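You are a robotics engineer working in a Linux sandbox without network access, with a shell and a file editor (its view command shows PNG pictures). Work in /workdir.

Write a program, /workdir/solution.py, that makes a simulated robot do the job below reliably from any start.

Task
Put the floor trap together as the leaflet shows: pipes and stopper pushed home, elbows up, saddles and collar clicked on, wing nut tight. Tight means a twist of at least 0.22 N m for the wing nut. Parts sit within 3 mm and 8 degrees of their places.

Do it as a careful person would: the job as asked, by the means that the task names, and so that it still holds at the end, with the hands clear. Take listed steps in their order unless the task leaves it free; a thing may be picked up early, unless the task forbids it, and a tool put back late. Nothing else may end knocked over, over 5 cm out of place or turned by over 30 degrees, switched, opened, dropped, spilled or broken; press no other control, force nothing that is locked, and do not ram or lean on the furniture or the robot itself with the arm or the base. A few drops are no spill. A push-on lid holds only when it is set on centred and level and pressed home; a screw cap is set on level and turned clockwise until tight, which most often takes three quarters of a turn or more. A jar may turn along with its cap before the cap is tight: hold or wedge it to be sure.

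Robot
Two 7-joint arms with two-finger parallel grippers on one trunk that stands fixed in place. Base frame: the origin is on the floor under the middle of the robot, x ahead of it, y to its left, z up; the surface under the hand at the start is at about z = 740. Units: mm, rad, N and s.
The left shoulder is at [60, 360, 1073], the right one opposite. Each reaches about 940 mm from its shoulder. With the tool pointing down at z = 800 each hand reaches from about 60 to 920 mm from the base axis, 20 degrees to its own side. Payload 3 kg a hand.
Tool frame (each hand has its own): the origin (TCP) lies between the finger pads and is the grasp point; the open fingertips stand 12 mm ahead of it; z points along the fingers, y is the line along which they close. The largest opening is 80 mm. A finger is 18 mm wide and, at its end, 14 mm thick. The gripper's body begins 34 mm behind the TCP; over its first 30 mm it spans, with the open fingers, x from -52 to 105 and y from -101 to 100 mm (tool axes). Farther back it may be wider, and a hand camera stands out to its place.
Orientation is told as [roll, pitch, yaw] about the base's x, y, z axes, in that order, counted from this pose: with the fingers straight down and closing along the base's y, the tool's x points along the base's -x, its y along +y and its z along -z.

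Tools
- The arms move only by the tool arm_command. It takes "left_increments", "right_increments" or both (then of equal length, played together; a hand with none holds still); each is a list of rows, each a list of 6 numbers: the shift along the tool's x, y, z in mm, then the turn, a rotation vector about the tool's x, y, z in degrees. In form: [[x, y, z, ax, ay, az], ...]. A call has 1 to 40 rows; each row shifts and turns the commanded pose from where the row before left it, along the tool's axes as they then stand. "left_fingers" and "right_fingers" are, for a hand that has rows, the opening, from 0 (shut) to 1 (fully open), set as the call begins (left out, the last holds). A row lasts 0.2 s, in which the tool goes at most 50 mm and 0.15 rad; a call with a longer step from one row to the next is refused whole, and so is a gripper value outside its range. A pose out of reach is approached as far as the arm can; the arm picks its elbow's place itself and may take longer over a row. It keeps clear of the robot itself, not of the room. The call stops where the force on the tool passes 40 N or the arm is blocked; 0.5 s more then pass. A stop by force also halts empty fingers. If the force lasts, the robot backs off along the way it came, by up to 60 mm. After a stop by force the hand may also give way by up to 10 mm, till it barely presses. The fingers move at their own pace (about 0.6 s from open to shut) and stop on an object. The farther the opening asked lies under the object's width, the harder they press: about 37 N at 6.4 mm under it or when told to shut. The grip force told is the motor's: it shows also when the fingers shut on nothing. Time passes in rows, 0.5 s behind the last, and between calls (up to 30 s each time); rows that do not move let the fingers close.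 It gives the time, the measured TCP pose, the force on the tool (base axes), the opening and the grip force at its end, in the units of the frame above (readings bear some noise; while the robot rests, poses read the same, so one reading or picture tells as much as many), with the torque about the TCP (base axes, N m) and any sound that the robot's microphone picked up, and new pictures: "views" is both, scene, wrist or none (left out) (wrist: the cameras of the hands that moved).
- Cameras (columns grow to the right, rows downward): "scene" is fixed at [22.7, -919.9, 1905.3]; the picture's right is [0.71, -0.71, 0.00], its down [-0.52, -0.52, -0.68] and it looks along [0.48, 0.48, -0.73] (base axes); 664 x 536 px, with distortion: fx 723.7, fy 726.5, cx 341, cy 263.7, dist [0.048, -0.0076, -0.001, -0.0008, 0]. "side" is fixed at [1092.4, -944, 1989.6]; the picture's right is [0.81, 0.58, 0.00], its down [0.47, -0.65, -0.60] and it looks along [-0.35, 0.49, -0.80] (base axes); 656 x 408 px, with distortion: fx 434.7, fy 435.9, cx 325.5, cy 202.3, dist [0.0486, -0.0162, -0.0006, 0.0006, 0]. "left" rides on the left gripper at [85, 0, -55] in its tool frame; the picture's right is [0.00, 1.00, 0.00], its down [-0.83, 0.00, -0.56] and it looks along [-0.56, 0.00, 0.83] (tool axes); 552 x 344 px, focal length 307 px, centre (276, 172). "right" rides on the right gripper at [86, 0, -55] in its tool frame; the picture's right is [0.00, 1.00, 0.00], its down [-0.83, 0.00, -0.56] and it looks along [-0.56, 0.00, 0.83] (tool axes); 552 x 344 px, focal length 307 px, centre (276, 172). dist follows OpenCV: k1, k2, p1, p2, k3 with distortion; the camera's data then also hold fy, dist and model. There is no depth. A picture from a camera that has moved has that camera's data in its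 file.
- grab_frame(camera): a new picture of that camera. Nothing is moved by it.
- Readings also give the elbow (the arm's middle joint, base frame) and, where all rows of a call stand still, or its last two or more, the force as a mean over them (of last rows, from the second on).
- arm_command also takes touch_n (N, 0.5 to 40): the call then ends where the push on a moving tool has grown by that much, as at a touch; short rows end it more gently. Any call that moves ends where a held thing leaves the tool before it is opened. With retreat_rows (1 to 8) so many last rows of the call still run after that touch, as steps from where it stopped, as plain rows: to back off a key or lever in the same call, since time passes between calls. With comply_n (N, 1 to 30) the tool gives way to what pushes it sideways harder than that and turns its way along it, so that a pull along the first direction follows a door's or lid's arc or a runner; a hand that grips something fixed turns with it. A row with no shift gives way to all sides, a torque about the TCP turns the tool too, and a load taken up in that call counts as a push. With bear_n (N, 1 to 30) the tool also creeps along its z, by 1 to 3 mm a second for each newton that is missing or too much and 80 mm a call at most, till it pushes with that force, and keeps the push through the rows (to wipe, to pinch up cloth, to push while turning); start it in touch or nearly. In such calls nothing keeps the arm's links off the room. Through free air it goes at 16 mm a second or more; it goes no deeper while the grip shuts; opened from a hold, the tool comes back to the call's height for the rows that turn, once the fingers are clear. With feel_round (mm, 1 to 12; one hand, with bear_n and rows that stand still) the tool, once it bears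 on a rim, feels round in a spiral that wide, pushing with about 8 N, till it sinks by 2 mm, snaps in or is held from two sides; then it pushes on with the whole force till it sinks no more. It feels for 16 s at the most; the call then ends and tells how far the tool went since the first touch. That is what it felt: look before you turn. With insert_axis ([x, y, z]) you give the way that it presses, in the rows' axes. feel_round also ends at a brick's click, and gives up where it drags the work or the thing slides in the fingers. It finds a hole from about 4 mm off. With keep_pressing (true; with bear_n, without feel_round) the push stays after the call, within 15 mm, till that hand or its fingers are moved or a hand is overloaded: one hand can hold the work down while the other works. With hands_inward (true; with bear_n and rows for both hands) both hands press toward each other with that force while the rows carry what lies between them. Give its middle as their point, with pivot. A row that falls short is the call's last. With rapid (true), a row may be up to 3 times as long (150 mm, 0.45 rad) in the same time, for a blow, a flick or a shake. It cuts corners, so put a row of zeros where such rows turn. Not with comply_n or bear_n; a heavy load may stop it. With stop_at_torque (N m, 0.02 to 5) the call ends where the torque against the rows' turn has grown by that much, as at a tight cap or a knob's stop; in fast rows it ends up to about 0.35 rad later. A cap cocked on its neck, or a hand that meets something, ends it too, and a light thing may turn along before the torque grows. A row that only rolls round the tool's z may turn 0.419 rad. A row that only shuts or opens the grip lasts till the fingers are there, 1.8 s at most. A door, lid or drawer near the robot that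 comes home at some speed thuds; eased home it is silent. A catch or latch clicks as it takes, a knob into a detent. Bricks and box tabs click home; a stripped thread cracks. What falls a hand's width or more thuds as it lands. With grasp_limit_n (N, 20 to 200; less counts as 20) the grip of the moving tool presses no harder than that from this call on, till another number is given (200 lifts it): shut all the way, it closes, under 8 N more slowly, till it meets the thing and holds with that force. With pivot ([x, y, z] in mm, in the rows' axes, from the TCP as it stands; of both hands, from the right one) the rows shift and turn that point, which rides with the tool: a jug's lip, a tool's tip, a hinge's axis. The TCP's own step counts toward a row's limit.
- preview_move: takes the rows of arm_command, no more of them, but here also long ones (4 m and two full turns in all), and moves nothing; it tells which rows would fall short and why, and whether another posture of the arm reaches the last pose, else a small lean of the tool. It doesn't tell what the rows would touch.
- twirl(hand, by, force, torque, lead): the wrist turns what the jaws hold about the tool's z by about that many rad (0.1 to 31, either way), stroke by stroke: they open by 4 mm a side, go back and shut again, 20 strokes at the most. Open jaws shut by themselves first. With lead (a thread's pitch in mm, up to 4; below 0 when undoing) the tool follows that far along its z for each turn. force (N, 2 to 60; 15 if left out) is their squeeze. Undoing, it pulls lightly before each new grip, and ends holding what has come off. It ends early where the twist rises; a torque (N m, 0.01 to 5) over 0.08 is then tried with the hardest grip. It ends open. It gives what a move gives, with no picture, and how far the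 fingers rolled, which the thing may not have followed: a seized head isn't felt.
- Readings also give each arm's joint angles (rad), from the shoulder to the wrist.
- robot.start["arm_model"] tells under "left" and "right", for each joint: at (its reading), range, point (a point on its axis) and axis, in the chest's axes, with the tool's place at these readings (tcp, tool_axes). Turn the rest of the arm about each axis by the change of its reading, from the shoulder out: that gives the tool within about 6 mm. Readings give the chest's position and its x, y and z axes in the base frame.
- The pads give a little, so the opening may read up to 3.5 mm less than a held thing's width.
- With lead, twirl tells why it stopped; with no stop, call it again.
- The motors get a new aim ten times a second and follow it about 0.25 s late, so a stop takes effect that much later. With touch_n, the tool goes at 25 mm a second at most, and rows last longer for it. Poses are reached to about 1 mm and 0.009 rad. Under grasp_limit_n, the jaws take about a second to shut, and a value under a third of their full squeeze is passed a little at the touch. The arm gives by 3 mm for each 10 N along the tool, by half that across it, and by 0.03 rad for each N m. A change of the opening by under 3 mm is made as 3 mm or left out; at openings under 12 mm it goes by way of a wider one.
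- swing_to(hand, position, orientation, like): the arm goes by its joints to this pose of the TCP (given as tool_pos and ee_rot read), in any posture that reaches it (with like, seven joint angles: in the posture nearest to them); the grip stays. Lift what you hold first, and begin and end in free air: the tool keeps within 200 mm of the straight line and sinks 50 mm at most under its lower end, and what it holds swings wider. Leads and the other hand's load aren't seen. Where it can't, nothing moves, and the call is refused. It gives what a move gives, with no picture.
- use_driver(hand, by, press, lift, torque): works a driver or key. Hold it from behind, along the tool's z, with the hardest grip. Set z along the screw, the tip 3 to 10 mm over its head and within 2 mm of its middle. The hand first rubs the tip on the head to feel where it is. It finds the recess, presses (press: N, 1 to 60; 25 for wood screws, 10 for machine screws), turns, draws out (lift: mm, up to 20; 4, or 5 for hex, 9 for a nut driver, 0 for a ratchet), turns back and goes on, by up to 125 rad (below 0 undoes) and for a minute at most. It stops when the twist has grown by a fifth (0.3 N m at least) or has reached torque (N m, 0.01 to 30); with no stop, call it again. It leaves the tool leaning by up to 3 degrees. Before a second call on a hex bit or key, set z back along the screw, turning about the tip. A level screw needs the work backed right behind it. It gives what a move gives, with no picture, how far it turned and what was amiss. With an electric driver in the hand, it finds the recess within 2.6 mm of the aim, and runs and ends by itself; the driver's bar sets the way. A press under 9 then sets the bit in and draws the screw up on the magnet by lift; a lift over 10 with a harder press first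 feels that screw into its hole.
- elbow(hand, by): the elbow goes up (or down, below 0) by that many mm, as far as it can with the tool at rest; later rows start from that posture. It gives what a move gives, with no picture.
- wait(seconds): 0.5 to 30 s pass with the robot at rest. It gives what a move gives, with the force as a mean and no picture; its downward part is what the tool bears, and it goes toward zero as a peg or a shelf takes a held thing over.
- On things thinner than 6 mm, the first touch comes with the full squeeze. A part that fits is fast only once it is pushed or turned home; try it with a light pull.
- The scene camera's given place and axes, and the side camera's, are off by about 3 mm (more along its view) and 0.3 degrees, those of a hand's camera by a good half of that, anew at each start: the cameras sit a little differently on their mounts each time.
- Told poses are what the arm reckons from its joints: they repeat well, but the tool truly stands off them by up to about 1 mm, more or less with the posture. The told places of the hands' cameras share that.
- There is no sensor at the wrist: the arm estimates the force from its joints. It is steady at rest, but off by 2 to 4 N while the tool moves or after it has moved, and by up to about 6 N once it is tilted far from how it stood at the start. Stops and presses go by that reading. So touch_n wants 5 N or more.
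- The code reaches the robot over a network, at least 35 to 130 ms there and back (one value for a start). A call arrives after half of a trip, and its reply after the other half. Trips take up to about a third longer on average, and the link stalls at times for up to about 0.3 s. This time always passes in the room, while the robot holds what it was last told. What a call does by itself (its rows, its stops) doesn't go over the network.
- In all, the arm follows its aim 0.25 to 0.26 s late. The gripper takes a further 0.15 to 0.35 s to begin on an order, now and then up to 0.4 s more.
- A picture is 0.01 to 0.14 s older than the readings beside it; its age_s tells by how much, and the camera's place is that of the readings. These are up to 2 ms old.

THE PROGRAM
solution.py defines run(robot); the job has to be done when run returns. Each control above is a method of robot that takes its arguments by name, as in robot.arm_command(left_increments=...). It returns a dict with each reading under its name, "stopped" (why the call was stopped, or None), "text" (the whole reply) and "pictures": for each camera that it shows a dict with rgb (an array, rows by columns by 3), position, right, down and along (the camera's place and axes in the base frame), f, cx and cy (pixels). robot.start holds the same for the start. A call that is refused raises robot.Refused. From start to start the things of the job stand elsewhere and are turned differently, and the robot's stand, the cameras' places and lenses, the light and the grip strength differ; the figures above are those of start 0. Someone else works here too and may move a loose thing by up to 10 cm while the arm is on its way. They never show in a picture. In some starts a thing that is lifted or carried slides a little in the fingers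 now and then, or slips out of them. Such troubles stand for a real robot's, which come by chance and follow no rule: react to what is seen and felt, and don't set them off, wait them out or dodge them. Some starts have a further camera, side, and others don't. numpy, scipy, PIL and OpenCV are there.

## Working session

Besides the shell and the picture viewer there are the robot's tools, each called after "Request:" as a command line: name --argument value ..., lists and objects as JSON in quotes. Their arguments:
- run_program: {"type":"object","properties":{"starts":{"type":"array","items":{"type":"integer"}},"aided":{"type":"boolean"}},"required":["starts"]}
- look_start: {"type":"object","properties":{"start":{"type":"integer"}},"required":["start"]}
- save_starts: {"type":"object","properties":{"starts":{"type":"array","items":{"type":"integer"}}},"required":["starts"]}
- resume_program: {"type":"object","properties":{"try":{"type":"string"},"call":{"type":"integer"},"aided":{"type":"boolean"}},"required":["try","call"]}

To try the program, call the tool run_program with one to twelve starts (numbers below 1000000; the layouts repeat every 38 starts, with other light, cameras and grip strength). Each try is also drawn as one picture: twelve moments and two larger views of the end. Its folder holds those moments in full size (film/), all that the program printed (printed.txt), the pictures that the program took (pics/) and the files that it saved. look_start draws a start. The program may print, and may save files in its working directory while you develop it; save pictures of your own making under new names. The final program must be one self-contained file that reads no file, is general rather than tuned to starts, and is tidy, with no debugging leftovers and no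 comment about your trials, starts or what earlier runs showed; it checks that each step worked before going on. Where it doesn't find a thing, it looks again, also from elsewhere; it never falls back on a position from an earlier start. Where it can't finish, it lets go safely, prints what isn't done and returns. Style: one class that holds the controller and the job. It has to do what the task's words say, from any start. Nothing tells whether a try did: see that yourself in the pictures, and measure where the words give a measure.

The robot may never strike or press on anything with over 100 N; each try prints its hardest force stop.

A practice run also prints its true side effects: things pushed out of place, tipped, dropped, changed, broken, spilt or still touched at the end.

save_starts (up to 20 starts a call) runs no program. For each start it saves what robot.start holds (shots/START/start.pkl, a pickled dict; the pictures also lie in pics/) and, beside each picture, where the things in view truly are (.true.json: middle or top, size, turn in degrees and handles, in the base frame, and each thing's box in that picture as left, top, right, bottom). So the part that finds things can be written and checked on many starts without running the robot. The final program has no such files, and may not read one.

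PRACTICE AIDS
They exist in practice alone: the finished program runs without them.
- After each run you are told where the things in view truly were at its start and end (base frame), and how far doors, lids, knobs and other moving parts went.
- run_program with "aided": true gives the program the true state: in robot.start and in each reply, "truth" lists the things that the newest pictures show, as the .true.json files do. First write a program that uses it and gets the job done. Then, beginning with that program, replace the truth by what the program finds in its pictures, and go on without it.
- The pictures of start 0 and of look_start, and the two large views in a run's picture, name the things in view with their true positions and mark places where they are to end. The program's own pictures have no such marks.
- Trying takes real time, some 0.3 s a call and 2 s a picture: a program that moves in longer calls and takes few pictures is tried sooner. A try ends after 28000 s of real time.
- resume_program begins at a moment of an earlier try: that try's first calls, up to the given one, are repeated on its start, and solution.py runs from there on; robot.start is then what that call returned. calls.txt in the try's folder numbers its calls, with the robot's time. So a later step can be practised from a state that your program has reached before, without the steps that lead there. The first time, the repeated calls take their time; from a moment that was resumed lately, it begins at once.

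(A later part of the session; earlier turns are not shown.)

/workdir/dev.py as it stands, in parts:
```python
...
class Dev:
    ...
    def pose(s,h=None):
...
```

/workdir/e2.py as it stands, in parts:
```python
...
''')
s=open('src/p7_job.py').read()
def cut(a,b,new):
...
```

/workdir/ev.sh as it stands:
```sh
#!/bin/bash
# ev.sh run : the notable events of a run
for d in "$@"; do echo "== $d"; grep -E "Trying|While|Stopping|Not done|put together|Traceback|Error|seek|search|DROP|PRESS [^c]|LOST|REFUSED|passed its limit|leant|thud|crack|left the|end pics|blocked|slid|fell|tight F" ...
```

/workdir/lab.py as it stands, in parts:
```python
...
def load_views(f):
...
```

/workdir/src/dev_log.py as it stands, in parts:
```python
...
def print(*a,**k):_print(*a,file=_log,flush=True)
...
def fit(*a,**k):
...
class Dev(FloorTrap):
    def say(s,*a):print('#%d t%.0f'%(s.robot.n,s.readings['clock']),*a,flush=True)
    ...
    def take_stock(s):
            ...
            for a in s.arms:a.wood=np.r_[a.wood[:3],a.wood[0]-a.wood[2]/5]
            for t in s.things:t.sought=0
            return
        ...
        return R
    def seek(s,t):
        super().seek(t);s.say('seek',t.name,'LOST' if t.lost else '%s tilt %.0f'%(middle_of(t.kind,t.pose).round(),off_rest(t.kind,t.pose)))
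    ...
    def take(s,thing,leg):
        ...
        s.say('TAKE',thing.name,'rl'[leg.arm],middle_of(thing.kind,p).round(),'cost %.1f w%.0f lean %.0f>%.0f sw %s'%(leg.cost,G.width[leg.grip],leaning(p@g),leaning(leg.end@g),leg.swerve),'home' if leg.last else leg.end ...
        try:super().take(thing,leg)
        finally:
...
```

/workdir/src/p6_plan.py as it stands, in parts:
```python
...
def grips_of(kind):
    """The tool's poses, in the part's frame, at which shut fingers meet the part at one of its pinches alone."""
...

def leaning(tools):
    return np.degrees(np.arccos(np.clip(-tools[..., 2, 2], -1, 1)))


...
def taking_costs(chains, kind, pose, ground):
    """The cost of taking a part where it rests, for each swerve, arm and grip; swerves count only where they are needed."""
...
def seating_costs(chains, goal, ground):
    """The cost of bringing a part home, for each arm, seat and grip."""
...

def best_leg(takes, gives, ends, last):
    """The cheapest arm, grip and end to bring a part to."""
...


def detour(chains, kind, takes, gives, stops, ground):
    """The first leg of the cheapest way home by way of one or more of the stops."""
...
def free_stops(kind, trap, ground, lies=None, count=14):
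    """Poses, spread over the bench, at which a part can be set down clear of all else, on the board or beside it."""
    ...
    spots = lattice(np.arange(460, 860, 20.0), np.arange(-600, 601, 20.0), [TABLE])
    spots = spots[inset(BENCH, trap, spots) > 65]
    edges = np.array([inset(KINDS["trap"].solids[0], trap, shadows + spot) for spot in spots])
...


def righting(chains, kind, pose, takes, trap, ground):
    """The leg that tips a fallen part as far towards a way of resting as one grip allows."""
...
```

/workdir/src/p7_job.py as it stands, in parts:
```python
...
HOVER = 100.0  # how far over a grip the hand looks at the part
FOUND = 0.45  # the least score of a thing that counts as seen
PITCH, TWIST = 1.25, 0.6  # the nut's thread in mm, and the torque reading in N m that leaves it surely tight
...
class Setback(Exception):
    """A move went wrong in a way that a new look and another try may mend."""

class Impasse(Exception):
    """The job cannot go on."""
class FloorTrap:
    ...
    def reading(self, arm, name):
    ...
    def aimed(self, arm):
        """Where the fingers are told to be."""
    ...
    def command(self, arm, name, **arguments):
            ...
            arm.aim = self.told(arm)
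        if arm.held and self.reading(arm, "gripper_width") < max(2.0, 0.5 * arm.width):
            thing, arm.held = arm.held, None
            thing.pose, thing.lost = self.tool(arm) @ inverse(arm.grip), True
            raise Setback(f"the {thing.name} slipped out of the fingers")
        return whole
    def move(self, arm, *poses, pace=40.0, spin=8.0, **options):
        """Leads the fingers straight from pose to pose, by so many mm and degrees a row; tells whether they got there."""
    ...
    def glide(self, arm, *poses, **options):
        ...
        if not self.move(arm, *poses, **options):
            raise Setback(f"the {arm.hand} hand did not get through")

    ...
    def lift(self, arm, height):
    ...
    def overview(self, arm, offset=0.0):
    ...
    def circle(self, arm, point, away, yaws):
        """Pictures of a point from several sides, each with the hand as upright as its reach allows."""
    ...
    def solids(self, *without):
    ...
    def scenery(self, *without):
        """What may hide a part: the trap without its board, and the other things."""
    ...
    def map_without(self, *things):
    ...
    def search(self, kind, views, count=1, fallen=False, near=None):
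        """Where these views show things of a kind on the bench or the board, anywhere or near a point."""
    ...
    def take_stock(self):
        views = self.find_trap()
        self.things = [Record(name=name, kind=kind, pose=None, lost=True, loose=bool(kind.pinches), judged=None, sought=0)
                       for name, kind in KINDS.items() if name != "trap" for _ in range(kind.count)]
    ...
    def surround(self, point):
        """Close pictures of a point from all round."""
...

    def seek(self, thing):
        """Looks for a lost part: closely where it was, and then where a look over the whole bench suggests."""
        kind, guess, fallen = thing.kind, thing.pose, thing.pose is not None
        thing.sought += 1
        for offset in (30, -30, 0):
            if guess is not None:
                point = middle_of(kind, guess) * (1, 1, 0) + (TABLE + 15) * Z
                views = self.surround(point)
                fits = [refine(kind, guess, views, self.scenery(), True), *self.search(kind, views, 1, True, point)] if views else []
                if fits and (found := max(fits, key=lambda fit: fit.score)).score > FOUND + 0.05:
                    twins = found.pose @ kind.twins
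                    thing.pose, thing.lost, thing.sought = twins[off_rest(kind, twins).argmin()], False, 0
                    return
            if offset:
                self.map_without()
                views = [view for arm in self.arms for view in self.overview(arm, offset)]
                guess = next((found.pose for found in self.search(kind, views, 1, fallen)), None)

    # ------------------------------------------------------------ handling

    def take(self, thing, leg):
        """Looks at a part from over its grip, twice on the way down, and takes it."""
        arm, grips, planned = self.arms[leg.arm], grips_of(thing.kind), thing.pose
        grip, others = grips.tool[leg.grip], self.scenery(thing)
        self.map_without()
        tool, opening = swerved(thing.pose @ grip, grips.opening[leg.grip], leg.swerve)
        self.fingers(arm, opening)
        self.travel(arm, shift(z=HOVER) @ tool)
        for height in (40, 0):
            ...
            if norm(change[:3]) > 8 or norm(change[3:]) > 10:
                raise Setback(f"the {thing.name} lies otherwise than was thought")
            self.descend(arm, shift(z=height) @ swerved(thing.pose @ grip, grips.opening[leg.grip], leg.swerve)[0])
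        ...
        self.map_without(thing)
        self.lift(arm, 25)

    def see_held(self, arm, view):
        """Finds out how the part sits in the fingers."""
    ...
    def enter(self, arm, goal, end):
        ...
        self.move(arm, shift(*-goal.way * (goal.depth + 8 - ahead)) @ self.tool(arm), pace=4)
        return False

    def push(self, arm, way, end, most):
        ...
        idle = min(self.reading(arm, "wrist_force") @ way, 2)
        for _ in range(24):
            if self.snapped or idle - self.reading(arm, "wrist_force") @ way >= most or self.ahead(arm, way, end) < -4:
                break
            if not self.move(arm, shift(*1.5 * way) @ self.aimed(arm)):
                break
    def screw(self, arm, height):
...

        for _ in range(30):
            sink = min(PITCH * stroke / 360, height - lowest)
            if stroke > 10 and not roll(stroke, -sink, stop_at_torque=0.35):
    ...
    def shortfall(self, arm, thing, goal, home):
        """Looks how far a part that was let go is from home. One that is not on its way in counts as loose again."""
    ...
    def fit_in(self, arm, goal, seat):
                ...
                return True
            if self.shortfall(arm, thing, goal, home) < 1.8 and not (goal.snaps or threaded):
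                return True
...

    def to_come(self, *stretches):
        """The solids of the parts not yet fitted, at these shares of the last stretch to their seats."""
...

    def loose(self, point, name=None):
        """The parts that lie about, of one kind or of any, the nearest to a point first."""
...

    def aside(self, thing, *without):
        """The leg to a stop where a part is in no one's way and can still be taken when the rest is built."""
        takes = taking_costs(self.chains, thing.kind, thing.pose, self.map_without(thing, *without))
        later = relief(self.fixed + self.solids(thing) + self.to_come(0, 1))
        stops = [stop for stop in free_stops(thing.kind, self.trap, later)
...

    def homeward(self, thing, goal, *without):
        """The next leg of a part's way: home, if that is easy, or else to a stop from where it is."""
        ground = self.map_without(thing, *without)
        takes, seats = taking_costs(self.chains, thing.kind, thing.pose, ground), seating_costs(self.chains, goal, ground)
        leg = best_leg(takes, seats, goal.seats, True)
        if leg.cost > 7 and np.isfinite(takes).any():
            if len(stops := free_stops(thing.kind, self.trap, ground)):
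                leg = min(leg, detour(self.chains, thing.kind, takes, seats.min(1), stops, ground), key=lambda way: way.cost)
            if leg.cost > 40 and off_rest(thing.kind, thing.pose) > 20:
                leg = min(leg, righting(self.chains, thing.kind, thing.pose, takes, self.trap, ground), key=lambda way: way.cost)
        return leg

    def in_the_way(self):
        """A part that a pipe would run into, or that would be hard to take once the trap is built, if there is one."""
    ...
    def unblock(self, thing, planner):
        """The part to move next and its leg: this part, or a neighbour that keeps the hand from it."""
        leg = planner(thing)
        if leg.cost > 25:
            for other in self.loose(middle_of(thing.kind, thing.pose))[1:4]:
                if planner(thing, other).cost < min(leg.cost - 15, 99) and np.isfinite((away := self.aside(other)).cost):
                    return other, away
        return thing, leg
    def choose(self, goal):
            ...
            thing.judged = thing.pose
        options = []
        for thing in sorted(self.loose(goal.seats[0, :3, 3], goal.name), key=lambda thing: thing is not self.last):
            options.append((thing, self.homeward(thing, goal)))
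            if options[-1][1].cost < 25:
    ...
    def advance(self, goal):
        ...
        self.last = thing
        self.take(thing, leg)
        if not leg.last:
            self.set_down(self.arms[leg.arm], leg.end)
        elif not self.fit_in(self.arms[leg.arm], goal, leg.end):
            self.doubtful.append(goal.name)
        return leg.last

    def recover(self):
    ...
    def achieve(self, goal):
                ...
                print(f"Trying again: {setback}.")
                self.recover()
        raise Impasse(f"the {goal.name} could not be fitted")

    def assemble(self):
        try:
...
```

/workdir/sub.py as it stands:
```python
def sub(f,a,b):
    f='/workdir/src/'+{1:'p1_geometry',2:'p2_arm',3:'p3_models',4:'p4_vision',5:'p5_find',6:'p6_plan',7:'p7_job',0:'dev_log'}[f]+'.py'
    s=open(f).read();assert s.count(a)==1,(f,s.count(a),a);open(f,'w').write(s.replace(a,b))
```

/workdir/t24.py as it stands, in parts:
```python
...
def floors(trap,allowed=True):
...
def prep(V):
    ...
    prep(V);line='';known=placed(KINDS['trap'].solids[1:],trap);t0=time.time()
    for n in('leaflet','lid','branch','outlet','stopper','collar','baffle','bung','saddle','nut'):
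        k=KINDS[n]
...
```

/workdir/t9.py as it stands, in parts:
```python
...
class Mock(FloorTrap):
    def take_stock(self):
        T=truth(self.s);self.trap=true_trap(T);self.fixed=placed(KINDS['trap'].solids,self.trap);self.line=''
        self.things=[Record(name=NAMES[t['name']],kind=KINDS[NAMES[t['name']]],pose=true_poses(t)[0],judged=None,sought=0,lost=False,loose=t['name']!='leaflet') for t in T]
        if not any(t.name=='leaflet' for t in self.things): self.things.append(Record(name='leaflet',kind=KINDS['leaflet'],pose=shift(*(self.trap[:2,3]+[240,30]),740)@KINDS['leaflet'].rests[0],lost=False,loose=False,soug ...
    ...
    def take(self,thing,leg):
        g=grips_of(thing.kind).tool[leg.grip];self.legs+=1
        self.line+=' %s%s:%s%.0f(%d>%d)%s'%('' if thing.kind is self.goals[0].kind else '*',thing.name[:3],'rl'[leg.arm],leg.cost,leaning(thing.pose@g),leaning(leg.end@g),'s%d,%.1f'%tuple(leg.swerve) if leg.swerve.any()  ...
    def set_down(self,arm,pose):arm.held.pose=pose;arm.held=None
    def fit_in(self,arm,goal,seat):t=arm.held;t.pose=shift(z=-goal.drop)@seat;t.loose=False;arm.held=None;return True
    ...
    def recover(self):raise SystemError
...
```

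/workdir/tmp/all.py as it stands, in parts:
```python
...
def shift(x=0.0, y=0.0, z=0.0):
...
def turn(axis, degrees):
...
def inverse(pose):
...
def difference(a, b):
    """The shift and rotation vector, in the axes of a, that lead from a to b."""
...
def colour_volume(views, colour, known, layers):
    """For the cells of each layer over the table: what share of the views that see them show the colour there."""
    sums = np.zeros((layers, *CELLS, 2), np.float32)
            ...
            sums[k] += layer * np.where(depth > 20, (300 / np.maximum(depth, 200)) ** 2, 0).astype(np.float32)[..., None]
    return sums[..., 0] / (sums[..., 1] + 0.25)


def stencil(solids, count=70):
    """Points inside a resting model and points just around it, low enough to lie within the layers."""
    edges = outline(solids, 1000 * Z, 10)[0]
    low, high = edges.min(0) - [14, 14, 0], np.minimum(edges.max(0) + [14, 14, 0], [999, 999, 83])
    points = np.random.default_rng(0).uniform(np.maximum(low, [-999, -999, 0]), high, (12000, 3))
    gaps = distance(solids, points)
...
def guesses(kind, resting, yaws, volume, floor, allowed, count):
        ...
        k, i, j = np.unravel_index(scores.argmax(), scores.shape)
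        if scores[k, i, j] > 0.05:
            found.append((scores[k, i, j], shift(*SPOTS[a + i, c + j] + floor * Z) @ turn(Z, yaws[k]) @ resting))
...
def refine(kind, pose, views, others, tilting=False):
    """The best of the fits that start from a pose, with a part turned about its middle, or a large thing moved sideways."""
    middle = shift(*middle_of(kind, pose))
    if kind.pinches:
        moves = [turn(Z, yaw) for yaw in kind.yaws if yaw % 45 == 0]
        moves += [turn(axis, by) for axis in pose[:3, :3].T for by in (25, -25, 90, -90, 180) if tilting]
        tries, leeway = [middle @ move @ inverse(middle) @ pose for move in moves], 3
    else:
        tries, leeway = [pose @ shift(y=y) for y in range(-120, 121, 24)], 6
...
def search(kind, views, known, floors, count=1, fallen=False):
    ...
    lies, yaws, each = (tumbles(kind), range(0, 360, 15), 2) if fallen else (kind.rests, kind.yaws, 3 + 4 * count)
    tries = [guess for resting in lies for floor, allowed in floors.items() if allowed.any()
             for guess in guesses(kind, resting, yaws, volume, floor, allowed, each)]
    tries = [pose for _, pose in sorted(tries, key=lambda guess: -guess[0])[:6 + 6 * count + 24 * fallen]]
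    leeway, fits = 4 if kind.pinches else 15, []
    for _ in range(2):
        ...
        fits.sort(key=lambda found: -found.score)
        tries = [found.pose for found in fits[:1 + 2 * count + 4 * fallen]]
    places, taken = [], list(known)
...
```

```bash
cd /workdir; ./ev.sh 023_start4 023_start9 023_start11 023_start13 023_start14 023_start15; grep -c . tmp/plan38.txt; grep '!!!' tmp/plan38.txt | sed 's/ [*a-z]*:[rl][0-9]*([0-9>]*)\(s[-0-9,.]*\)\?//g' | cut -c1-150
```

```text
== 023_start4
Trying again: the saddle is not where it was.
#120 t264 search saddle 4 0.89[ 821 -211 748][-1. -0. -0.]
#120 t264 seek saddle [ 821. -211. 748.] tilt 0
 #206 arm_command l [665.7 84.9 840.9] w0.0 row 14 (left): the held thing left the tool 
Trying again: the stopper slipped out of the fingers.
#223 t476 search stopper 4 0.96[691 93 775][-0. 1. 0.]
#223 t476 seek stopper [691. 93. 775.] tilt 0
 #278 arm_command r [711.3 4.8 931.7] w0.0 row 10 (right): the held thing left the tool heard: thud
Trying again: the branch slipped out of the fingers.
#298 t623 search branch 4 0.97[690 114 771][ 0. -1. -0.2]
#298 t623 seek branch [690. 114. 771.] tilt 101
      2 Trying again: the left hand did not get through.
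 #389 arm_command l [617.1 325.5 859.8] w37.1 row 3 (left): the held thing left the tool 
Trying again: the left hand did not get through.
While backing off, the branch slipped out of the fingers.
#405 t831 search branch 4 0.59[541 335 771][ 0. -0.8 0.6]
#405 t831 seek branch [541. 335. 771.] tilt 52
     12 Trying again: the fingers missed the branch.
Trying again: the branch is not where it was.
Stopping: the branch could not be fitted.
Not done: branch, branch, saddle, saddle, saddle, bung, bung, bung, collar, lid, nut
#535 t1119 end pics 104 cpu 148
== 023_start9
The floor trap is put together.
#713 t1279 end pics 107 cpu 92
== 023_start11
#98 t193 search nut 24 0.55[ 674 -599 750][0. 0. 1.]
Trying again: the bung is not where it was.
#497 t914 search bung 4 0.85[753 192 756][ 0. -0. 1.]
#497 t914 seek bung [753. 192. 756.] tilt 1
 #559 arm_command l [ 519.2 -175. 844.2] w11.2 row 1 (left): F passed its limit at 42 N 
The floor trap is put together.
#774 t1390 end pics 108 cpu 96
== 023_start13
Trying again: the outlet is not where it was.
#166 t373 search outlet 4 1.01[542 26 779][0. 0.4 0.9]
#166 t373 seek outlet [542. 26. 779.] tilt 0
 #469 arm_command r [ 561.3 -157.2 917.7] w0.0 row 33 (right): the held thing left the tool 
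Trying again: the saddle slipped out of the fingers.
#484 t955 search saddle 4 0.82[ 618 -248 759][-1. 0. -0.]
#484 t955 seek saddle [ 618. -248. 759.] tilt 0
The floor trap is put together.
#837 t1617 end pics 125 cpu 125
== 023_start14
Trying again: the saddle is not where it was.
#475 t888 search saddle 4 0.79[ 529 -379 769][-0. 0. 1.]
#475 t888 seek saddle [ 529. -379. 769.] tilt 1
 #516 swing_to REFUSED it found no way there; nothing moved
The floor trap is put together.
#771 t1434 end pics 116 cpu 110
== 023_start15
 #467 arm_command l [ 690.1 -177.9 848.6] w31.0 row 1 (left): F passed its limit at 40 N 
#505 t913 PRESS bung l cost 0.0 lean 0
#526 t937 PRESS bung l cost 0.0 lean 0
Not done: bung (not surely fast)
#785 t1347 end pics 104 cpu 91
40
 7 (694,-80) n16 legs 17 t29 !!! Stopping: no grip leads the bung to its place.
30 (695,-30) n16 legs 14 t12 !!! Stopping: no grip leads the saddle to its place.
```

```bash
cd /workdir; awk '/#278 /{p=1} p' runs/023_start4/log.txt | sed 's/  */ /g' | cut -c1-210 | head -42; echo; awk '/TAKE bung.*home/{p=1} /TAKE collar/{p=0} p' runs/023_start15/log.txt | grep -v "held\|seat\|seen" | sed 's/  */ /g' | cut -c1-150
```

```text
 #278 arm_command r [711.3 4.8 931.7] F[-3 -1 -1] T-0.05 w0.0 row 10 (right): the held thing left the tool heard: thud
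Trying again: the branch slipped out of the fingers.
#298 t623 search branch 4 0.97[690 114 771][ 0. -1. -0.2]
#298 t623 seek branch [690. 114. 771.] tilt 101
#298 t623 TAKE branch r [514. 275. 776.] cost 4.7 w47 lean 13>10 sw [0. 0.] home
 seen [0.6 0.2 0. ] q0.56 w 47.3
 held [ 0.6 0.5 0.2 -0.3 -0.2 -0.3] q 0.70/168 0.70/170
 seat [-0. -0.6 -0.1] q0.78/125
 held [ 0.2 0.1 -0.8 -0.1 0. 0. ] q 0.73/169 0.73/169
 seat [-0.1 -0.4 -0.1] q0.82/100
 #319 enter r [ 694.5 -229.8 811.6] F[-2 -2 0] T-0.13 w47.3 
 ahead 2.5 True
 #328 arm_command r [ 693.7 -226.6 811.8] F[ 6 -19 1] T-0.10 w47.3 heard: snap
 push True calls 9 F [ 6.4 -18.7 1.4] ahead -0.8
#331 t697 TAKE branch l [594. 310. 776.] cost 2.3 w47 lean 3>0 sw [0. 0.] home
 seen [-1. -1.3 0.3] q0.58 w 47.3
 held [ 1.9 1.1 0.9 -0.1 0.7 0.3] q 0.72/165 0.72/164
 seat [-0.7 0.3 -0.9] q0.43/184
 #348 arm_command l [704.5 96.7 857. ] F[ 0 -2 1] T-0.14 w47.3 row 7 (left): F changed by as much as was asked; the commanded pose now lies on the row's line, as far along a 
Trying again: the left hand did not get through.
 held [-0.3 0.2 -0.7 0.1 -0.2 0.1] q 0.71/165 0.71/166
 #353 arm_command l [598. 345. 799.3] F[ 0 -1 1] T-0.11 w47.3 row 11 (left): F changed by as much as was asked; the commanded pose now lies on the row's line, as far along 
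#357 t744 TAKE branch l [593. 308. 776.] cost 2.3 w47 lean 3>0 sw [0. 0.] home
 seen [-1.1 0.6 0.4] q0.58 w 47.3
 held [ 0.5 1.2 0.2 -0.4 0.4 0.5] q 0.71/157 0.71/154
 seat [-0.6 0.3 -1. ] q0.42/186
 #370 arm_command l [704.6 98.3 856.1] F[1 0 3] T-0.30 w47.3 row 8 (left): F changed by as much as was asked; the commanded pose now lies on the row's line, as far along a 
Trying again: the left hand did not get through.
 held [-0.6 -0. -0.4 0.1 -0.1 0.3] q 0.72/155 0.71/155
 #375 arm_command l [597.4 347.2 798.7] F[ 0 -1 1] T-0.22 w47.3 row 11 (left): F changed by as much as was asked; the commanded pose now lies on the row's line, as far along 
#379 t783 TAKE branch l [592. 309. 776.] cost 2.3 w47 lean 3>0 sw [0. 0.] home
 seen [-1.4 0.9 -0.2] q0.58 w 47.3
 #389 arm_command l [617.1 325.5 859.8] F[ 0 0 -1] T-0.21 w37.1 row 3 (left): the held thing left the tool 
Trying again: the left hand did not get through.
While backing off, the branch slipped out of the fingers.
#405 t831 search branch 4 0.59[541 335 771][ 0. -0.8 0.6]
#405 t831 seek branch [541. 335. 771.] tilt 52
#405 t831 TAKE branch l [541. 335. 771.] cost 11.7 w47 lean 22>30 sw [0. 0.] [760. 402. 765.]
 seen [-0.7 -0.3 -0. ] q0.33 w 59.2
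Trying again: the fingers missed the branch.
#415 t865 TAKE branch l [540. 335. 771.] cost 11.7 w47 lean 22>30 sw [0. 0.] [760. 402. 765.]
 seen [ 0.5 0.6 -1.1] q0.33 w 59.2

#434 t794 TAKE bung l [806. 89. 756.] cost 3.8 w30 lean 25>25 sw [0. 0.] home
 #454 enter l [ 689.5 -178.2 858.1] F[1 0 0] T0.10 w31.2 row 10 (left): F changed by as much as was asked; the commanded pose now lies on the row's li
 #455 enter l [ 689.7 -177.4 850.7] F[-13 2 10] T0.07 w31.0 the left tool went since the first touch: [0.4, 1.0, -7.5]
 ahead 1.0 True
 #467 arm_command l [ 690.1 -177.9 848.6] F[-2 1 1] T0.01 w31.0 row 1 (left): F passed its limit at 40 N (the readings are from after the stop) 
 push False calls 12 F [-2.1 1.1 1.4] ahead -1.1
 short 0.3
 verify [ 0.3 -1.3 0.3 1.3 1.5 0.8] q0.72/100
#471 t863 TAKE bung l [681. 226. 756.] cost 0.6 w12 lean 0>0 sw [0. 0.] home
 #488 enter l [693.1 116.5 852.5] F[0 0 0] T-0.03 w11.4 row 10 (left): F changed by as much as was asked; the commanded pose now lies on the row's lin
 ahead 5.0 True
 push False calls 12 F [-12.9 5.7 27.3] ahead 1.5
 short 1.9
 verify [-0.2 -0.5 1.9 -0.2 0.3 -0.2] q0.68/117
#505 t913 PRESS bung l cost 0.0 lean 0
 push False calls 13 F [-14.5 7.9 32.2] ahead 4.8
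 short 1.9
 verify [-0.5 -0. 0. 0.4 -0.1 0.2] q0.65/98
#526 t937 PRESS bung l cost 0.0 lean 0
 push False calls 12 F [-12.8 5.4 29.8] ahead 4.9
 short 2.1
 verify [-0.4 0.6 0.3 -0.3 0.2 -0.2] q0.66/99
#546 t959 TAKE bung l [593. 220. 756.] cost 0.6 w12 lean 0>0 sw [0. 0.] home
 #562 enter l [ 518.5 -122. 851.9] F[1 0 0] T-0.20 w11.4 row 10 (left): F changed by as much as was asked; the commanded pose now lies on the row's li
 ahead 3.3 True
 push False calls 11 F [-4.2 8.9 23.9] ahead 0.0
 short 1.2
 verify [ 0.5 -0.9 1.2 0.5 -0.3 -0.2] q0.63/119
```

View /workdir/runs/023_start4/film.png

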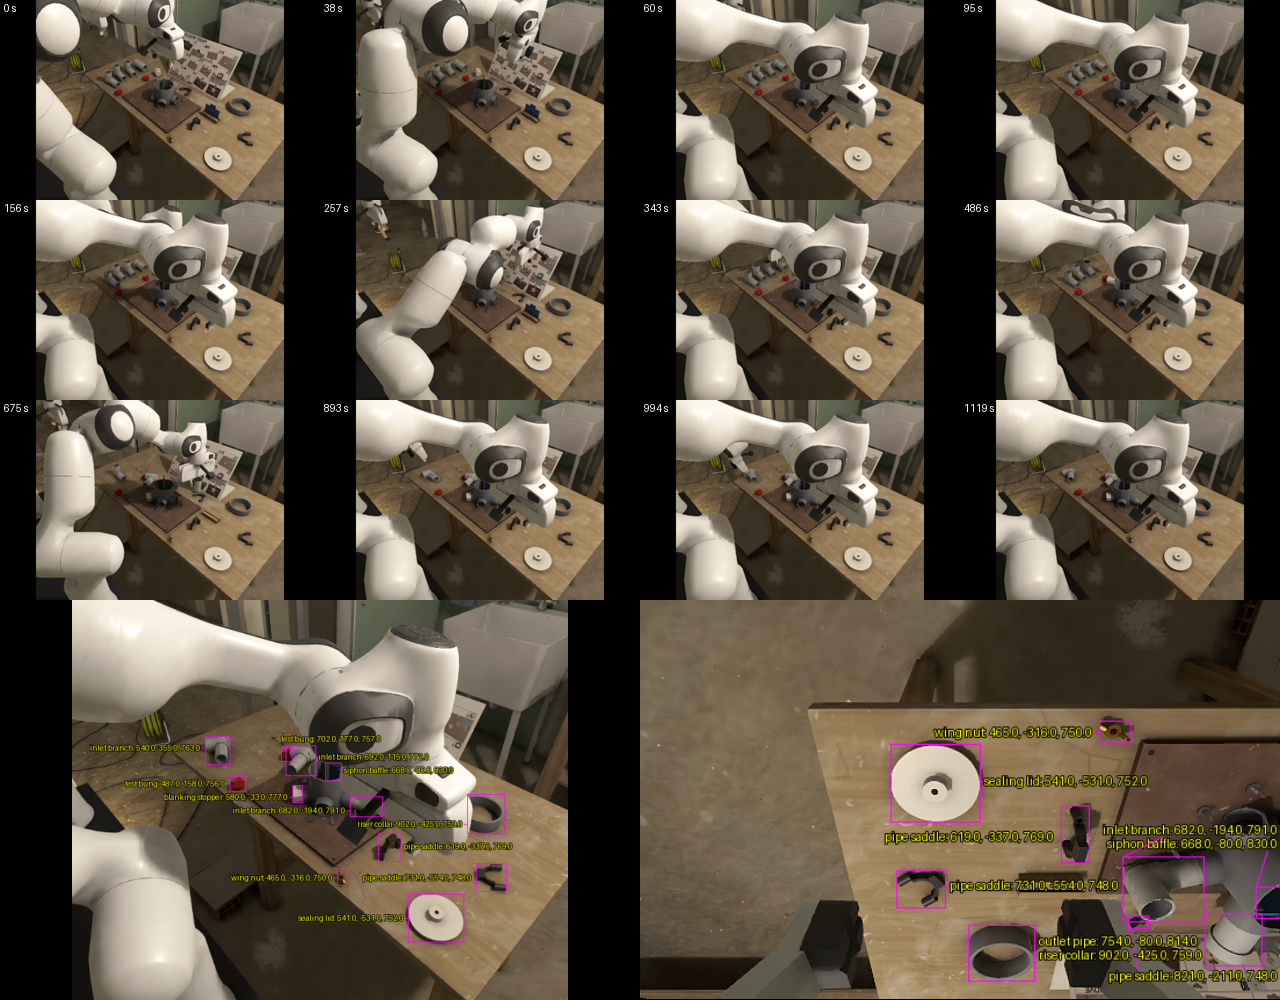

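```bash
cd /workdir; export OMP_NUM_THREADS=1; cat > t26.py <<'E'
from t24 import *
def show(V,k,poses,c,known=(),half=90,n=4,px=300):
    ims=[]
    for v in best_views(V,c,known,n):
        p,d,_=project(v,c);sc=px/2/(half*v.f/d);M=np.array([[-sc,0,px/2+sc*p[0]],[0,-sc,px/2+sc*p[1]]])
        im=cv2.warpAffine(np.clip(v.rgb-12,0,255).astype(np.uint8)[...,::-1].copy(),M,(px,px),flags=cv2.INTER_CUBIC)
        for P,col in zip(poses,((0,255,0),(255,0,255))):
            for q in visible_edges(v,placed(k.solids,P),known).pixels:cv2.circle(im,tuple(((M@np.r_[q,1])*16).astype(int)),14,col,-1,cv2.LINE_AA,4)
        ims.append(im)
    return np.hstack(ims)
if __name__=='__main__':
    V,things,trap=load_views(sys.argv[1]);prep(V);n=sys.argv[2];k=KINDS[n];c=np.array([float(a) for a in sys.argv[3].split(',')])
    known=placed(KINDS['trap'].solids[1:],trap)+[s for t in things if not t.lost for s in placed(t.kind.solids,t.pose)]
    t0=time.time();R=search(k,V,known,floors(trap,norm(SPOTS-c)<220),1,True);print([('%.2f %.2f'%(r.quality,r.score),middle_of(k,r.pose),r.pose[2,:3]) for r in R],time.time()-t0)
    cv2.imwrite('tmp/a.png',show(V,k,[R[0].pose],c,known))
E
python3 t26.py 023_start4/views_405.pkl branch 541,345,765; python3 -c "
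from lab import *
print(np.array([l[2,:3] for l in tumbles(KINDS['branch'])]).shape)"
```

```text
[('0.38 0.59', array([541.04, 335.16, 771.47]), array([ 0.01, -0.79,  0.62]))] 9.655826091766357
(74, 3)
```

View /workdir/tmp/a.png

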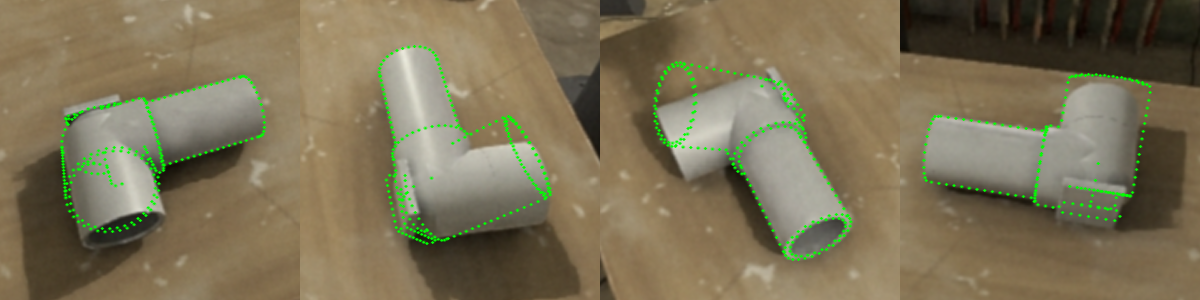

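```bash
cd /workdir; cat > e4.py <<'E'
from sub import sub
sub(5,'''    middle = shift(*middle_of(kind, pose))
    if kind.pinches:
        moves = [turn(Z, yaw) for yaw in kind.yaws if yaw % 45 == 0]
        moves += [turn(axis, by) for axis in pose[:3, :3].T for by in (25, -25, 90, -90, 180) if tilting]
        tries, leeway = [middle @ move @ inverse(middle) @ pose for move in moves], 3
''','''    middle = shift(*middle_of(kind, pose))
    if kind.pinches:
        tries, leeway = [middle @ turn(Z, yaw) @ inverse(middle) @ pose for yaw in kind.yaws if yaw % 45 == 0], 3
        tries += [pose @ turn(axis, by) for axis in (X, Y, Z) for by in (20, -20, 45, -45, 90, -90, 180) if tilting]
''')
sub(5,'''    tries = [guess for resting in lies for floor, allowed in floors.items() if allowed.any()
             for guess in guesses(kind, resting, yaws, volume, floor, allowed, each)]
    tries = [pose for _, pose in sorted(tries, key=lambda guess: -guess[0])[:6 + 6 * count + 24 * fallen]]
''','''    tries = [guess for resting in lies for floor, allowed in floors.items() if allowed.any()
             for guess in guesses(kind, resting, yaws, volume, floor, allowed, each)]
    tries = [pose for _, pose in sorted(tries, key=lambda guess: -guess[0])[:6 + 6 * count + 100 * fallen]]
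''')
sub(5,'fits[:1 + 2 * count + 4 * fallen]','fits[:1 + 2 * count + 9 * fallen]')
sub(6,'inset(BENCH, trap, spots) > 65','inset(BENCH, trap, spots) > 72')
s=open('src/p7_job.py').read()
def cut(a,b,new):
    global s
    i=s.index(a);j=s.index(b,i);s=s[:i]+new+s[j:]
def rep(a,b):
    global s
    assert s.count(a)==1,(s.count(a),a);s=s.replace(a,b)
rep('''class Impasse(Exception):''','''class Mishap(Setback):
    """A setback by which other things may have been moved: a part fell, or the hand met something."""


class Impasse(Exception):''')
rep('raise Setback(f"the {thing.name} slipped','raise Mishap(f"the {thing.name} slipped')
rep('raise Setback(f"the {arm.hand} hand did not','raise Mishap(f"the {arm.hand} hand did not')
rep('''        if arm.held and self.reading(arm, "gripper_width") < max(2.0, 0.5 * arm.width):''','''        left = "left the tool" in (self.readings["stopped"] or "")
        if arm.held and (left or self.reading(arm, "gripper_width") < max(2.0, 0.5 * arm.width)):''')
rep('judged=None, sought=0)','judged=None, sought=0, shunned=0)')
cut("    def seek(self","    # ------------------------------------------------------------ handling",'''    def seek(self, thing):
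        """Looks for a lost part: closely where it was, and then where a look over the whole bench suggests."""
        kind, guess, fallen, fits = thing.kind, thing.pose, thing.pose is not None, [Record(score=0)]
        for offset in (30, -30, 0):
            if guess is not None:
                point = middle_of(kind, guess) * (1, 1, 0) + (TABLE + 15) * Z
                if views := self.surround(point):
                    fits += [refine(kind, guess, views, self.scenery(), True), *self.search(kind, views, 1, True, point)]
            found = max(fits, key=lambda fit: fit.score)
            if found.score > SURE or not offset:
                break
            self.map_without()
            views = [view for arm in self.arms for view in self.overview(arm, offset)]
            guess = next((place.pose for place in self.search(kind, views, 1, fallen)), None)
        thing.sought += 1
        if found.score > FOUND:
            twins = found.pose @ kind.twins
            thing.pose, thing.lost, thing.sought = twins[off_rest(kind, twins).argmin()], False, 0

    def review(self):
        """Looks over the whole bench, and counts each loose part that no longer lies as it did as lost."""
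        self.map_without()
        views = [view for arm in self.arms for view in self.overview(arm)]
        for thing in self.loose(self.trap[:3, 3]):
            found = settle(thing.kind, thing.pose, views, self.scenery(thing), 2)
            thing.lost = found.score < SURE - 0.1 or norm(found.moved[:3]) > 4

''')
rep('''FOUND = 0.45  # the least score of a thing that counts as seen''','''FOUND, SURE = 0.45, 0.66  # the scores at which a thing counts as seen, and as seen beyond doubt''')
rep('''        """Looks at a part from over its grip, twice on the way down, and takes it."""''','''        """Looks at a part from over its grip, twice on the way down, and takes it, unless that needs a new plan."""''')
rep('''                raise Setback(f"the {thing.name} lies otherwise than was thought")''','''                return False''')
rep('''        self.lift(arm, 25)
''','''        self.lift(arm, 25)
        return True
''')
rep('''            if not self.move(arm, shift(*1.5 * way) @ self.aimed(arm)):''','''            if not self.move(arm, shift(*1.2 * way) @ self.aimed(arm)):''')
rep('for _ in range(24):\n            if self.snapped','for _ in range(30):\n            if self.snapped')
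rep("self.shortfall(arm, thing, goal, home) < 1.8 and","self.shortfall(arm, thing, goal, home) < (2.8 if presses else 1.6) and")
rep('''        takes = taking_costs(self.chains, thing.kind, thing.pose, self.map_without(thing, *without))
''','''        takes = self.takes(thing, *without)
''')
rep('''    def aside(self''','''    def takes(self, thing, *without):
        return taking_costs(self.chains, thing.kind, thing.pose, self.map_without(thing, *without)) + thing.shunned

    def aside(self''')
cut("    def homeward(","    def in_the_way(",'''    def homeward(self, thing, goal, *without):
        """The next leg of a part's way: home, if that is easy, or else to a stop from where it is."""
        takes = self.takes(thing, *without)
        seats = seating_costs(self.chains, goal, self.ground)
        leg = best_leg(takes, seats, goal.seats, True)
        if leg.cost > 7 and np.isfinite(takes).any() and len(stops := free_stops(thing.kind, self.trap, self.ground)):
            leg = min(leg, detour(self.chains, thing.kind, takes, seats.min(1), stops, self.ground), key=lambda way: way.cost)
        return leg

''')
cut("    def to_come(","    def loose(","")
s=s.replace("self.to_come(0, 1)","stretches(self.goals)")
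rep('''        leg = planner(thing)
        if leg.cost > 25:
''','''        leg = planner(thing)
        if leg.cost > 40 and off_rest(thing.kind, thing.pose) > 20:
            leg = min(leg, righting(self.chains, thing.kind, thing.pose, self.takes(thing), self.trap, self.ground), key=lambda way: way.cost)
        if leg.cost > 25:
''')
rep('''        options = []
        for thing in sorted(self.loose(goal.seats[0, :3, 3], goal.name), key=lambda thing: thing is not self.last):
''','''        options, things = [], sorted(self.loose(goal.seats[0, :3, 3], goal.name), key=lambda thing: thing is not self.last)
        for thing in [thing for thing in things if gap_to(stretches([goal]), thing) < 8] or things:
''')
rep('''            gap = distance(stretches(self.goals), apply(thing.pose, thing.kind.points)).min()
''','''            gap = gap_to(stretches(self.goals), thing)
''')
rep('''        self.take(thing, leg)
        if not leg.last:
            self.set_down(self.arms[leg.arm], leg.end)
        elif not self.fit_in(self.arms[leg.arm], goal, leg.end):
            self.doubtful.append(goal.name)
        return leg.last
''','''        try:
            if not self.take(thing, leg):
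                return False
            if not leg.last:
                self.set_down(self.arms[leg.arm], leg.end)
            elif not self.fit_in(self.arms[leg.arm], goal, leg.end):
                self.doubtful.append(goal.name)
        except Setback:
            if not thing.lost:
                thing.shunned = thing.shunned + 4 * similar_grips(thing.kind, leg.grip)
                thing.lost = thing.loose and self.arms[leg.arm].held is None
            raise
        return leg.last
''')
rep('''                self.recover()
        raise Impasse''','''                self.recover()
                if isinstance(setback, Mishap):
                    self.review()
        raise Impasse''')
open('src/p7_job.py','w').write(s)
sub(6,'''def leaning(tools):''','''def similar_grips(kind, index):
    tools = grips_of(kind).tool
    return (norm((tools - tools[index])[:, :3, 3]) < 9) & (norm((tools - tools[index])[:, :3, 2]) < 0.3)


def leaning(tools):''')
sub(6,'''def best_leg(''','''def stretches(goals):
    """The solids of these goals' parts, both in their seats and just before them."""
    return [solid for goal in goals for back in (0, goal.depth + 8)
            for solid in placed(goal.kind.solids, shift(*-goal.way * back) @ goal.seats[0])]


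def gap_to(solids, thing):
    return distance(solids, apply(thing.pose, thing.kind.points)).min()


def best_leg(''')
sub(0,'try:super().take(thing,leg)','try:return super().take(thing,leg)')
sub(0,'for t in s.things:t.sought=0','for t in s.things:t.sought=0;t.shunned=getattr(t,"shunned",0)')
sub(0,"    def seek(s,t):","    def review(s):\n        super().review();s.say('review lost:',[t.name for t in s.things if t.lost])\n    def seek(s,t):")
E
python3 e4.py; sed -i 's/judged=None,sought=0/judged=None,sought=0,shunned=0/; s/self.arms\[leg.arm\].held=thing/self.arms[leg.arm].held=thing;return True/' t9.py; sed -i 's/|seek|/|seek|review|/' ev.sh; export OMP_NUM_THREADS=1; python3 t26.py 023_start4/views_405.pkl branch 541,345,765; python3 t10.py 7 30 | sed 's/ [*a-z]*:[rl][0-9]*([0-9>]*)\(s[-0-9,.]*\)\?//g'
```

```text
[('0.43 0.69', array([538.81, 335.05, 766.82]), array([-0.  , -0.95,  0.32]))] 18.97503137588501
Stopping: no grip leads the bung to its place.
Not done: bung, collar, lid, nut
Stopping: no grip leads the saddle to its place.
Not done: saddle, bung, bung, bung, collar, lid, nut
```

```bash
cd /workdir; export OMP_NUM_THREADS=1; cat > t27.py <<'E'
from t26 import *
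V,things,trap=load_views('023_start4/views_405.pkl');prep(V);k=KINDS['branch'];c=np.array([541,345,765.])
known=placed(KINDS['trap'].solids[1:],trap)+[s for t in things if not t.lost for s in placed(t.kind.solids,t.pose)]
vol=colour_volume(V,k.colour,known,16);F=floors(trap,norm(SPOTS-c)<220)
G=sorted([g for l in tumbles(k) for g in guesses(k,l,range(0,360,15),vol,0,F[0],2)],key=lambda g:-g[0])
for i,(sc,P) in enumerate(G):
    if i<4 or P[2,1]<-0.93:
        f=settle(k,P,V,known,4,2,True);print(i,'%.2f'%sc,middle_of(k,P).round(),P[2,:3].round(2),'%.0f'%heading(P[:3,0]),'-> %.2f %.2f'%(f.quality,f.score),f.pose[2,:3])
        if f.score>.5:B=f.pose
R=search(k,V,known,F,1,True)[0];P=R.pose
for r in(-10,-19,-25):
    f=settle(k,P@turn(X,r),V,known,2,3,True);print(r,f.quality,f.score,f.pose[2,:3])
cv2.imwrite('tmp/a.png',show(V,k,[P,f.pose],c,known))
E
python3 t27.py
```

```text
0 0.59 [564. 332. 779.] [ 0.   -0.71  0.71] -90 -> 0.12 0.18 [ 0.01 -0.69  0.73]
1 0.59 [564. 332. 772.] [ 0.   -0.89  0.45] -90 -> 0.13 0.20 [-0.02 -0.91  0.41]
2 0.58 [524. 384. 764.] [ 0. -1.  0.] 0 -> 0.13 0.19 [-0.01 -1.   -0.01]
3 0.57 [532. 352. 802.] [-0.58 -0.58  0.58] 60 -> 0.09 0.13 [-0.61 -0.55  0.57]
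5 0.57 [552. 356. 764.] [ 0. -1.  0.] 180 -> 0.09 0.13 [-0.01 -1.   -0.01]
-10 0.5567673499156546 0.9125661209794556 [-0.01 -1.    0.06]
-19 0.6142014660995533 0.9860212033174035 [ 0.   -1.    0.01]
-25 0.570159479898195 0.9361532812660238 [ 0.01 -1.   -0.02]
```

View /workdir/tmp/a.png

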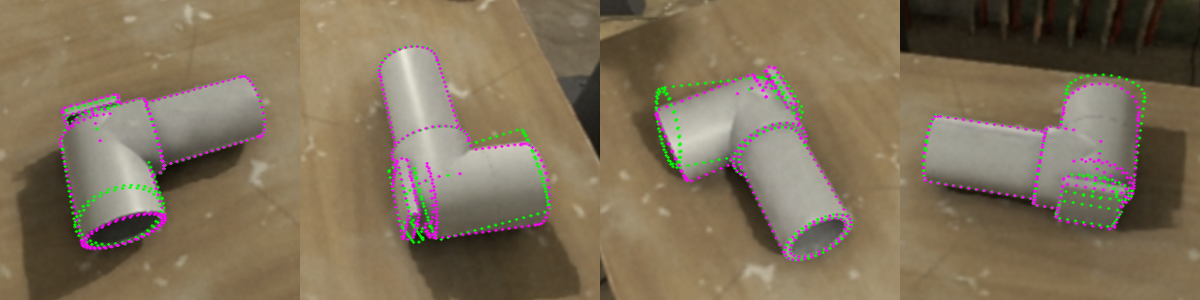

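```bash
cd /workdir; export OMP_NUM_THREADS=1; cat > t28.py <<'E'
from t26 import *
import lab
G0=search.__globals__;st0=G0['stencil']
def solid(solids,count=70):return st0([Record(**{**vars(s),'inner':0}) if s.corners is None and s.inner<30 else s for s in solids],count)
def solid2(solids):return solid(solids,140)
def rank(k,V,known,F,truths,fallen,power):
    vol=colour_volume(V,k.colour,known,16)**power
    lies,yaws,each=(tumbles(k),range(0,360,15),2) if fallen else (k.rests,k.yaws,3+4*k.count)
    G=sorted([g for l in lies for fl,al in F.items() if al.any() for g in guesses(k,l,yaws,vol,fl,al,each)],key=lambda g:-g[0]);out=[]
    for Q in truths:
        out.append(next((i for i,(sc,P) in enumerate(G) if norm(middle_of(k,P)-middle_of(k,Q))<9 and norm(difference(nearest_twin(k,P,Q),Q)[3:])<(24 if fallen else 15)),99))
    return out
VAR=[(st0,1),(st0,2),(solid,1),(solid,2),(solid,3),(solid2,2)]
def bench(tag,k,V,known,F,truths,fallen):
    o=[]
    for stn,p in VAR:G0['stencil']=stn;o.append(rank(k,V,known,F,truths,fallen,p))
    return np.array(o)
if sys.argv[1]=='f':
  for f,n,c in(('023_start4/views_405.pkl','branch',(541,345,750)),('023_start4/views_298.pkl','branch',(690,114,750)),('023_start4/views_223.pkl','stopper',(691,93,750)),('022_start4/views_454.pkl','saddle',(658,346,750)),('023_start13/views_166.pkl','outlet',(542,26,750)),('023_start13/views_484.pkl','saddle',(618,-248,750)),('023_start11/views_497.pkl','bung',(753,192,750))):
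    V,things,trap=load_views(f);prep(V);k=KINDS[n];known=placed(KINDS['trap'].solids[1:],trap)+[s for t in things if not t.lost for s in placed(t.kind.solids,t.pose)]
    F=floors(trap,norm(SPOTS-c)<150);G0['stencil']=st0;P=search(k,V,known,F,1,True)[0].pose
    if '405' in f:P=settle(k,P@turn(X,-19),V,known,2,3,True).pose
    print(f[4:],n,bench(f,k,V,known,F,[P],True)[:,0],flush=True)
else:
  R={}
  for V,L,trap in sets[::2]+sets[-1:]:
    prep(V);known=placed(KINDS['trap'].solids[1:],trap)+[s for m,Q in L if m=='leaflet' for s in placed(KINDS[m].solids,Q)]
    for n in('lid','branch','outlet','stopper','collar','baffle','bung','saddle','nut'):
        k=KINDS[n];T=[Q for m,Q in L if m==n];R.setdefault(n,[]).append(bench(n,k,V,known,floors(trap),T,False).max(1));known+=[s for Q in T for s in placed(k.solids,Q)]
    for v in V:v.rgb=v.slopes=None;v.likeness={}
  for n in R:print(n,' | '.join(' '.join(map(str,c)) for c in np.array(R[n]).T))
E
timeout 570 python3 t28.py f > tmp/o0 & timeout 570 python3 t28.py s > tmp/o1; wait; cat tmp/o0 tmp/o1
```

```text
start4/views_405.pkl branch [99  3  0  0  0  0]
start4/views_298.pkl branch [8 6 0 0 0 0]
start4/views_223.pkl stopper [ 5 99  5 99 99  0]
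start4/views_454.pkl saddle [0 0 0 0 0 0]
start13/views_166.pkl outlet [1 0 2 1 1 1]
start13/views_484.pkl saddle [0 0 0 0 0 0]
start11/views_497.pkl bung [1 0 1 0 0 0]
lid 0 0 0 0 0 0 | 0 0 0 0 0 0 | 0 0 0 0 0 0 | 0 0 0 0 0 0 | 0 0 0 0 0 0 | 0 0 0 0 0 0
branch 2 5 2 99 7 1 | 2 5 4 7 7 99 | 10 8 99 99 8 1 | 10 8 7 99 8 1 | 13 10 8 99 99 3 | 3 3 5 11 12 2
outlet 0 0 0 0 0 0 | 0 0 0 0 0 0 | 0 0 0 0 0 0 | 0 0 0 0 0 0 | 0 0 0 0 0 0 | 0 0 0 0 0 0
stopper 4 4 5 99 2 5 | 3 3 4 99 1 5 | 4 4 5 99 2 5 | 3 3 4 99 1 5 | 3 1 4 99 1 6 | 1 0 3 0 0 99
collar 0 0 0 0 0 0 | 0 0 0 0 0 0 | 0 0 0 0 0 0 | 0 0 0 0 0 0 | 0 0 0 0 0 0 | 0 0 0 0 0 0
baffle 0 0 0 0 0 0 | 0 0 0 0 0 0 | 0 0 0 0 0 0 | 0 0 0 0 0 0 | 0 0 0 0 0 0 | 0 0 0 0 0 0
bung 99 99 99 99 99 99 | 99 99 99 9 99 99 | 99 99 99 99 99 99 | 99 99 99 9 99 99 | 99 99 99 9 99 99 | 99 99 99 10 99 99
saddle 2 4 2 2 2 2 | 2 4 2 2 2 2 | 2 2 2 2 2 2 | 2 2 2 2 2 2 | 5 4 2 2 2 2 | 2 2 2 2 3 2
nut 0 0 0 0 0 0 | 0 0 0 0 0 0 | 0 0 0 0 0 0 | 0 0 0 0 0 0 | 0 0 0 0 0 0 | 0 0 0 0 0 0
```

```bash
cd /workdir; export OMP_NUM_THREADS=1; python3 - <<'E'
from sub import sub
sub(5,'''def stencil(solids, count=70):
    """Points inside a resting model and points just around it, low enough to lie within the layers."""
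''','''def stencil(solids, count=140):
    """Points inside a resting model, its pipes filled, and points just around it, low enough to lie within the layers."""
    solids = [tube(0, s.outer, s.low, s.high, s.at) if s.corners is None and s.inner < 30 else s for s in solids]
''')
sub(5,'return sums[..., 0] / (sums[..., 1] + 0.25)','return (sums[..., 0] / (sums[..., 1] + 0.25)) ** 2')
sub(5,'what share of the views that see them show the colour there.','how well the views that see them agree on the colour there.')
sub(5,'scores[k, i, j] > 0.05','scores[k, i, j] > 0.01')
sub(5,'(12000, 3)','(20000, 3)')
sub(5,'6 + 6 * count + 100 * fallen','6 + 6 * count + 48 * fallen')
s=open('t24.py').read().replace("    for n in('leaflet'","    r=search(KINDS['trap'],V[:11] if not hasattr(V[0],'tag') else [v for v in V if v.tag[0]=='s'],[],{0:np.ones(CELLS,bool)})[0];line+='trap %.2f %.0f'%(r.score,norm((r.pose-trap)[:3,3]))\n    for n in('leaflet'")
open('t24.py','w').write(s)
E
python3 t24.py 0 > tmp/o0 & python3 t24.py 1 > tmp/o1; wait; cat tmp/o0 tmp/o1 | sed 's/ (0[.0-9]*//g'; python3 t26.py 023_start4/views_405.pkl branch 541,345,765
```

```text
trap 0.37 60 | lea 0.94 | lid 1.00 | bra 0.81 0.79 0.73 | out 0.98 | sto 0.90 | col 0.81 | baf 0.67 | bun 0.91 0.86 0.86 | sad 0.86 0.78 0.76 | nut 0.82 t 58
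trap 0.34 59 | lea 0.99 | lid 1.16 | bra 0.82 0.78 0.73 | out 1.00 | sto 0.92 | col 0.93 | baf 0.75 | bun 0.96 0.82 0.86 | sad 0.95 0.89 0.71 | nut 0.77 t 58
trap 0.39 60 | lea 1.13 (1.13 | lid 0.88 | bra 0.88 0.85 0.83 | out 1.07 | sto 0.89 | col 0.79 | baf 0.67 | bun 0.91 0.83 0.90 | sad 0.78 0.75 0.71 | nut 0.65 t 59
trap 0.40 60 | lea 1.23 (1.23 | lid 1.14 | bra 0.91 0.86 0.82 | out 1.05 | sto 0.91 | col 0.94 | baf 0.86 | bun 0.92 0.91 0.86 | sad 1.00 0.99 0.92 | nut 0.94 t 60
trap 0.33 60 | lea 0.95 | lid 0.94 | bra 0.87 0.81 0.79 | out 1.03 | sto 0.87 | col 0.81 | baf 0.70 | bun 0.97 0.87 0.79 | sad 0.79 0.57 0.59 | nut 0.58 t 58
trap 0.42 60 | lea 0.72!5 | lid 1.21 | bra 0.79 0.82 0.26!110 | out 1.00 | sto 0.44!276 | col 0.95 | baf 0.71 | bun 0.96 0.91 0.89!4 | sad 0.86 0.81 0.80 | nut 0.88 t 60
trap 0.38 60 | lea 0.97 | lid 1.21 | bra 0.82 0.76 0.74 | out 1.04 | sto 0.95 | col 0.85 | baf 0.64 | bun 0.90 0.89 0.81 | sad 0.94 0.89 0.81 | nut 0.83 t 57
trap 0.52 1 | lea 0.92 | lid 1.03 | bra 0.78 0.76 0.74 | out 0.94 | sto 0.93 | col 0.80 | baf 0.62 | bun 0.88 0.86 0.81 | sad 0.76 0.73 0.72 | nut 0.62 t 58
trap 0.56 0 | lea 0.86!9 | lid 1.10 | bra 0.70 0.70 0.68 | out 0.88 | sto 0.75 | col 0.88 | baf 0.75 | bun 0.92 0.85 0.85 | sad 0.97 0.92 0.86 | nut 0.88 t 57
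trap 0.56 0 | lea 0.97 | lid 1.13 | bra 0.77 0.76 0.70!82 | out 0.96 | sto 0.75 | col 0.84 | baf 0.68 | bun 0.92 0.90 0.85 | sad 0.87 0.86 0.77 | nut 0.81 t 57
[('0.61 0.98', array([538.11, 335.15, 762.82]), array([ 0.  , -1.  ,  0.01]))] 14.120351791381836
```

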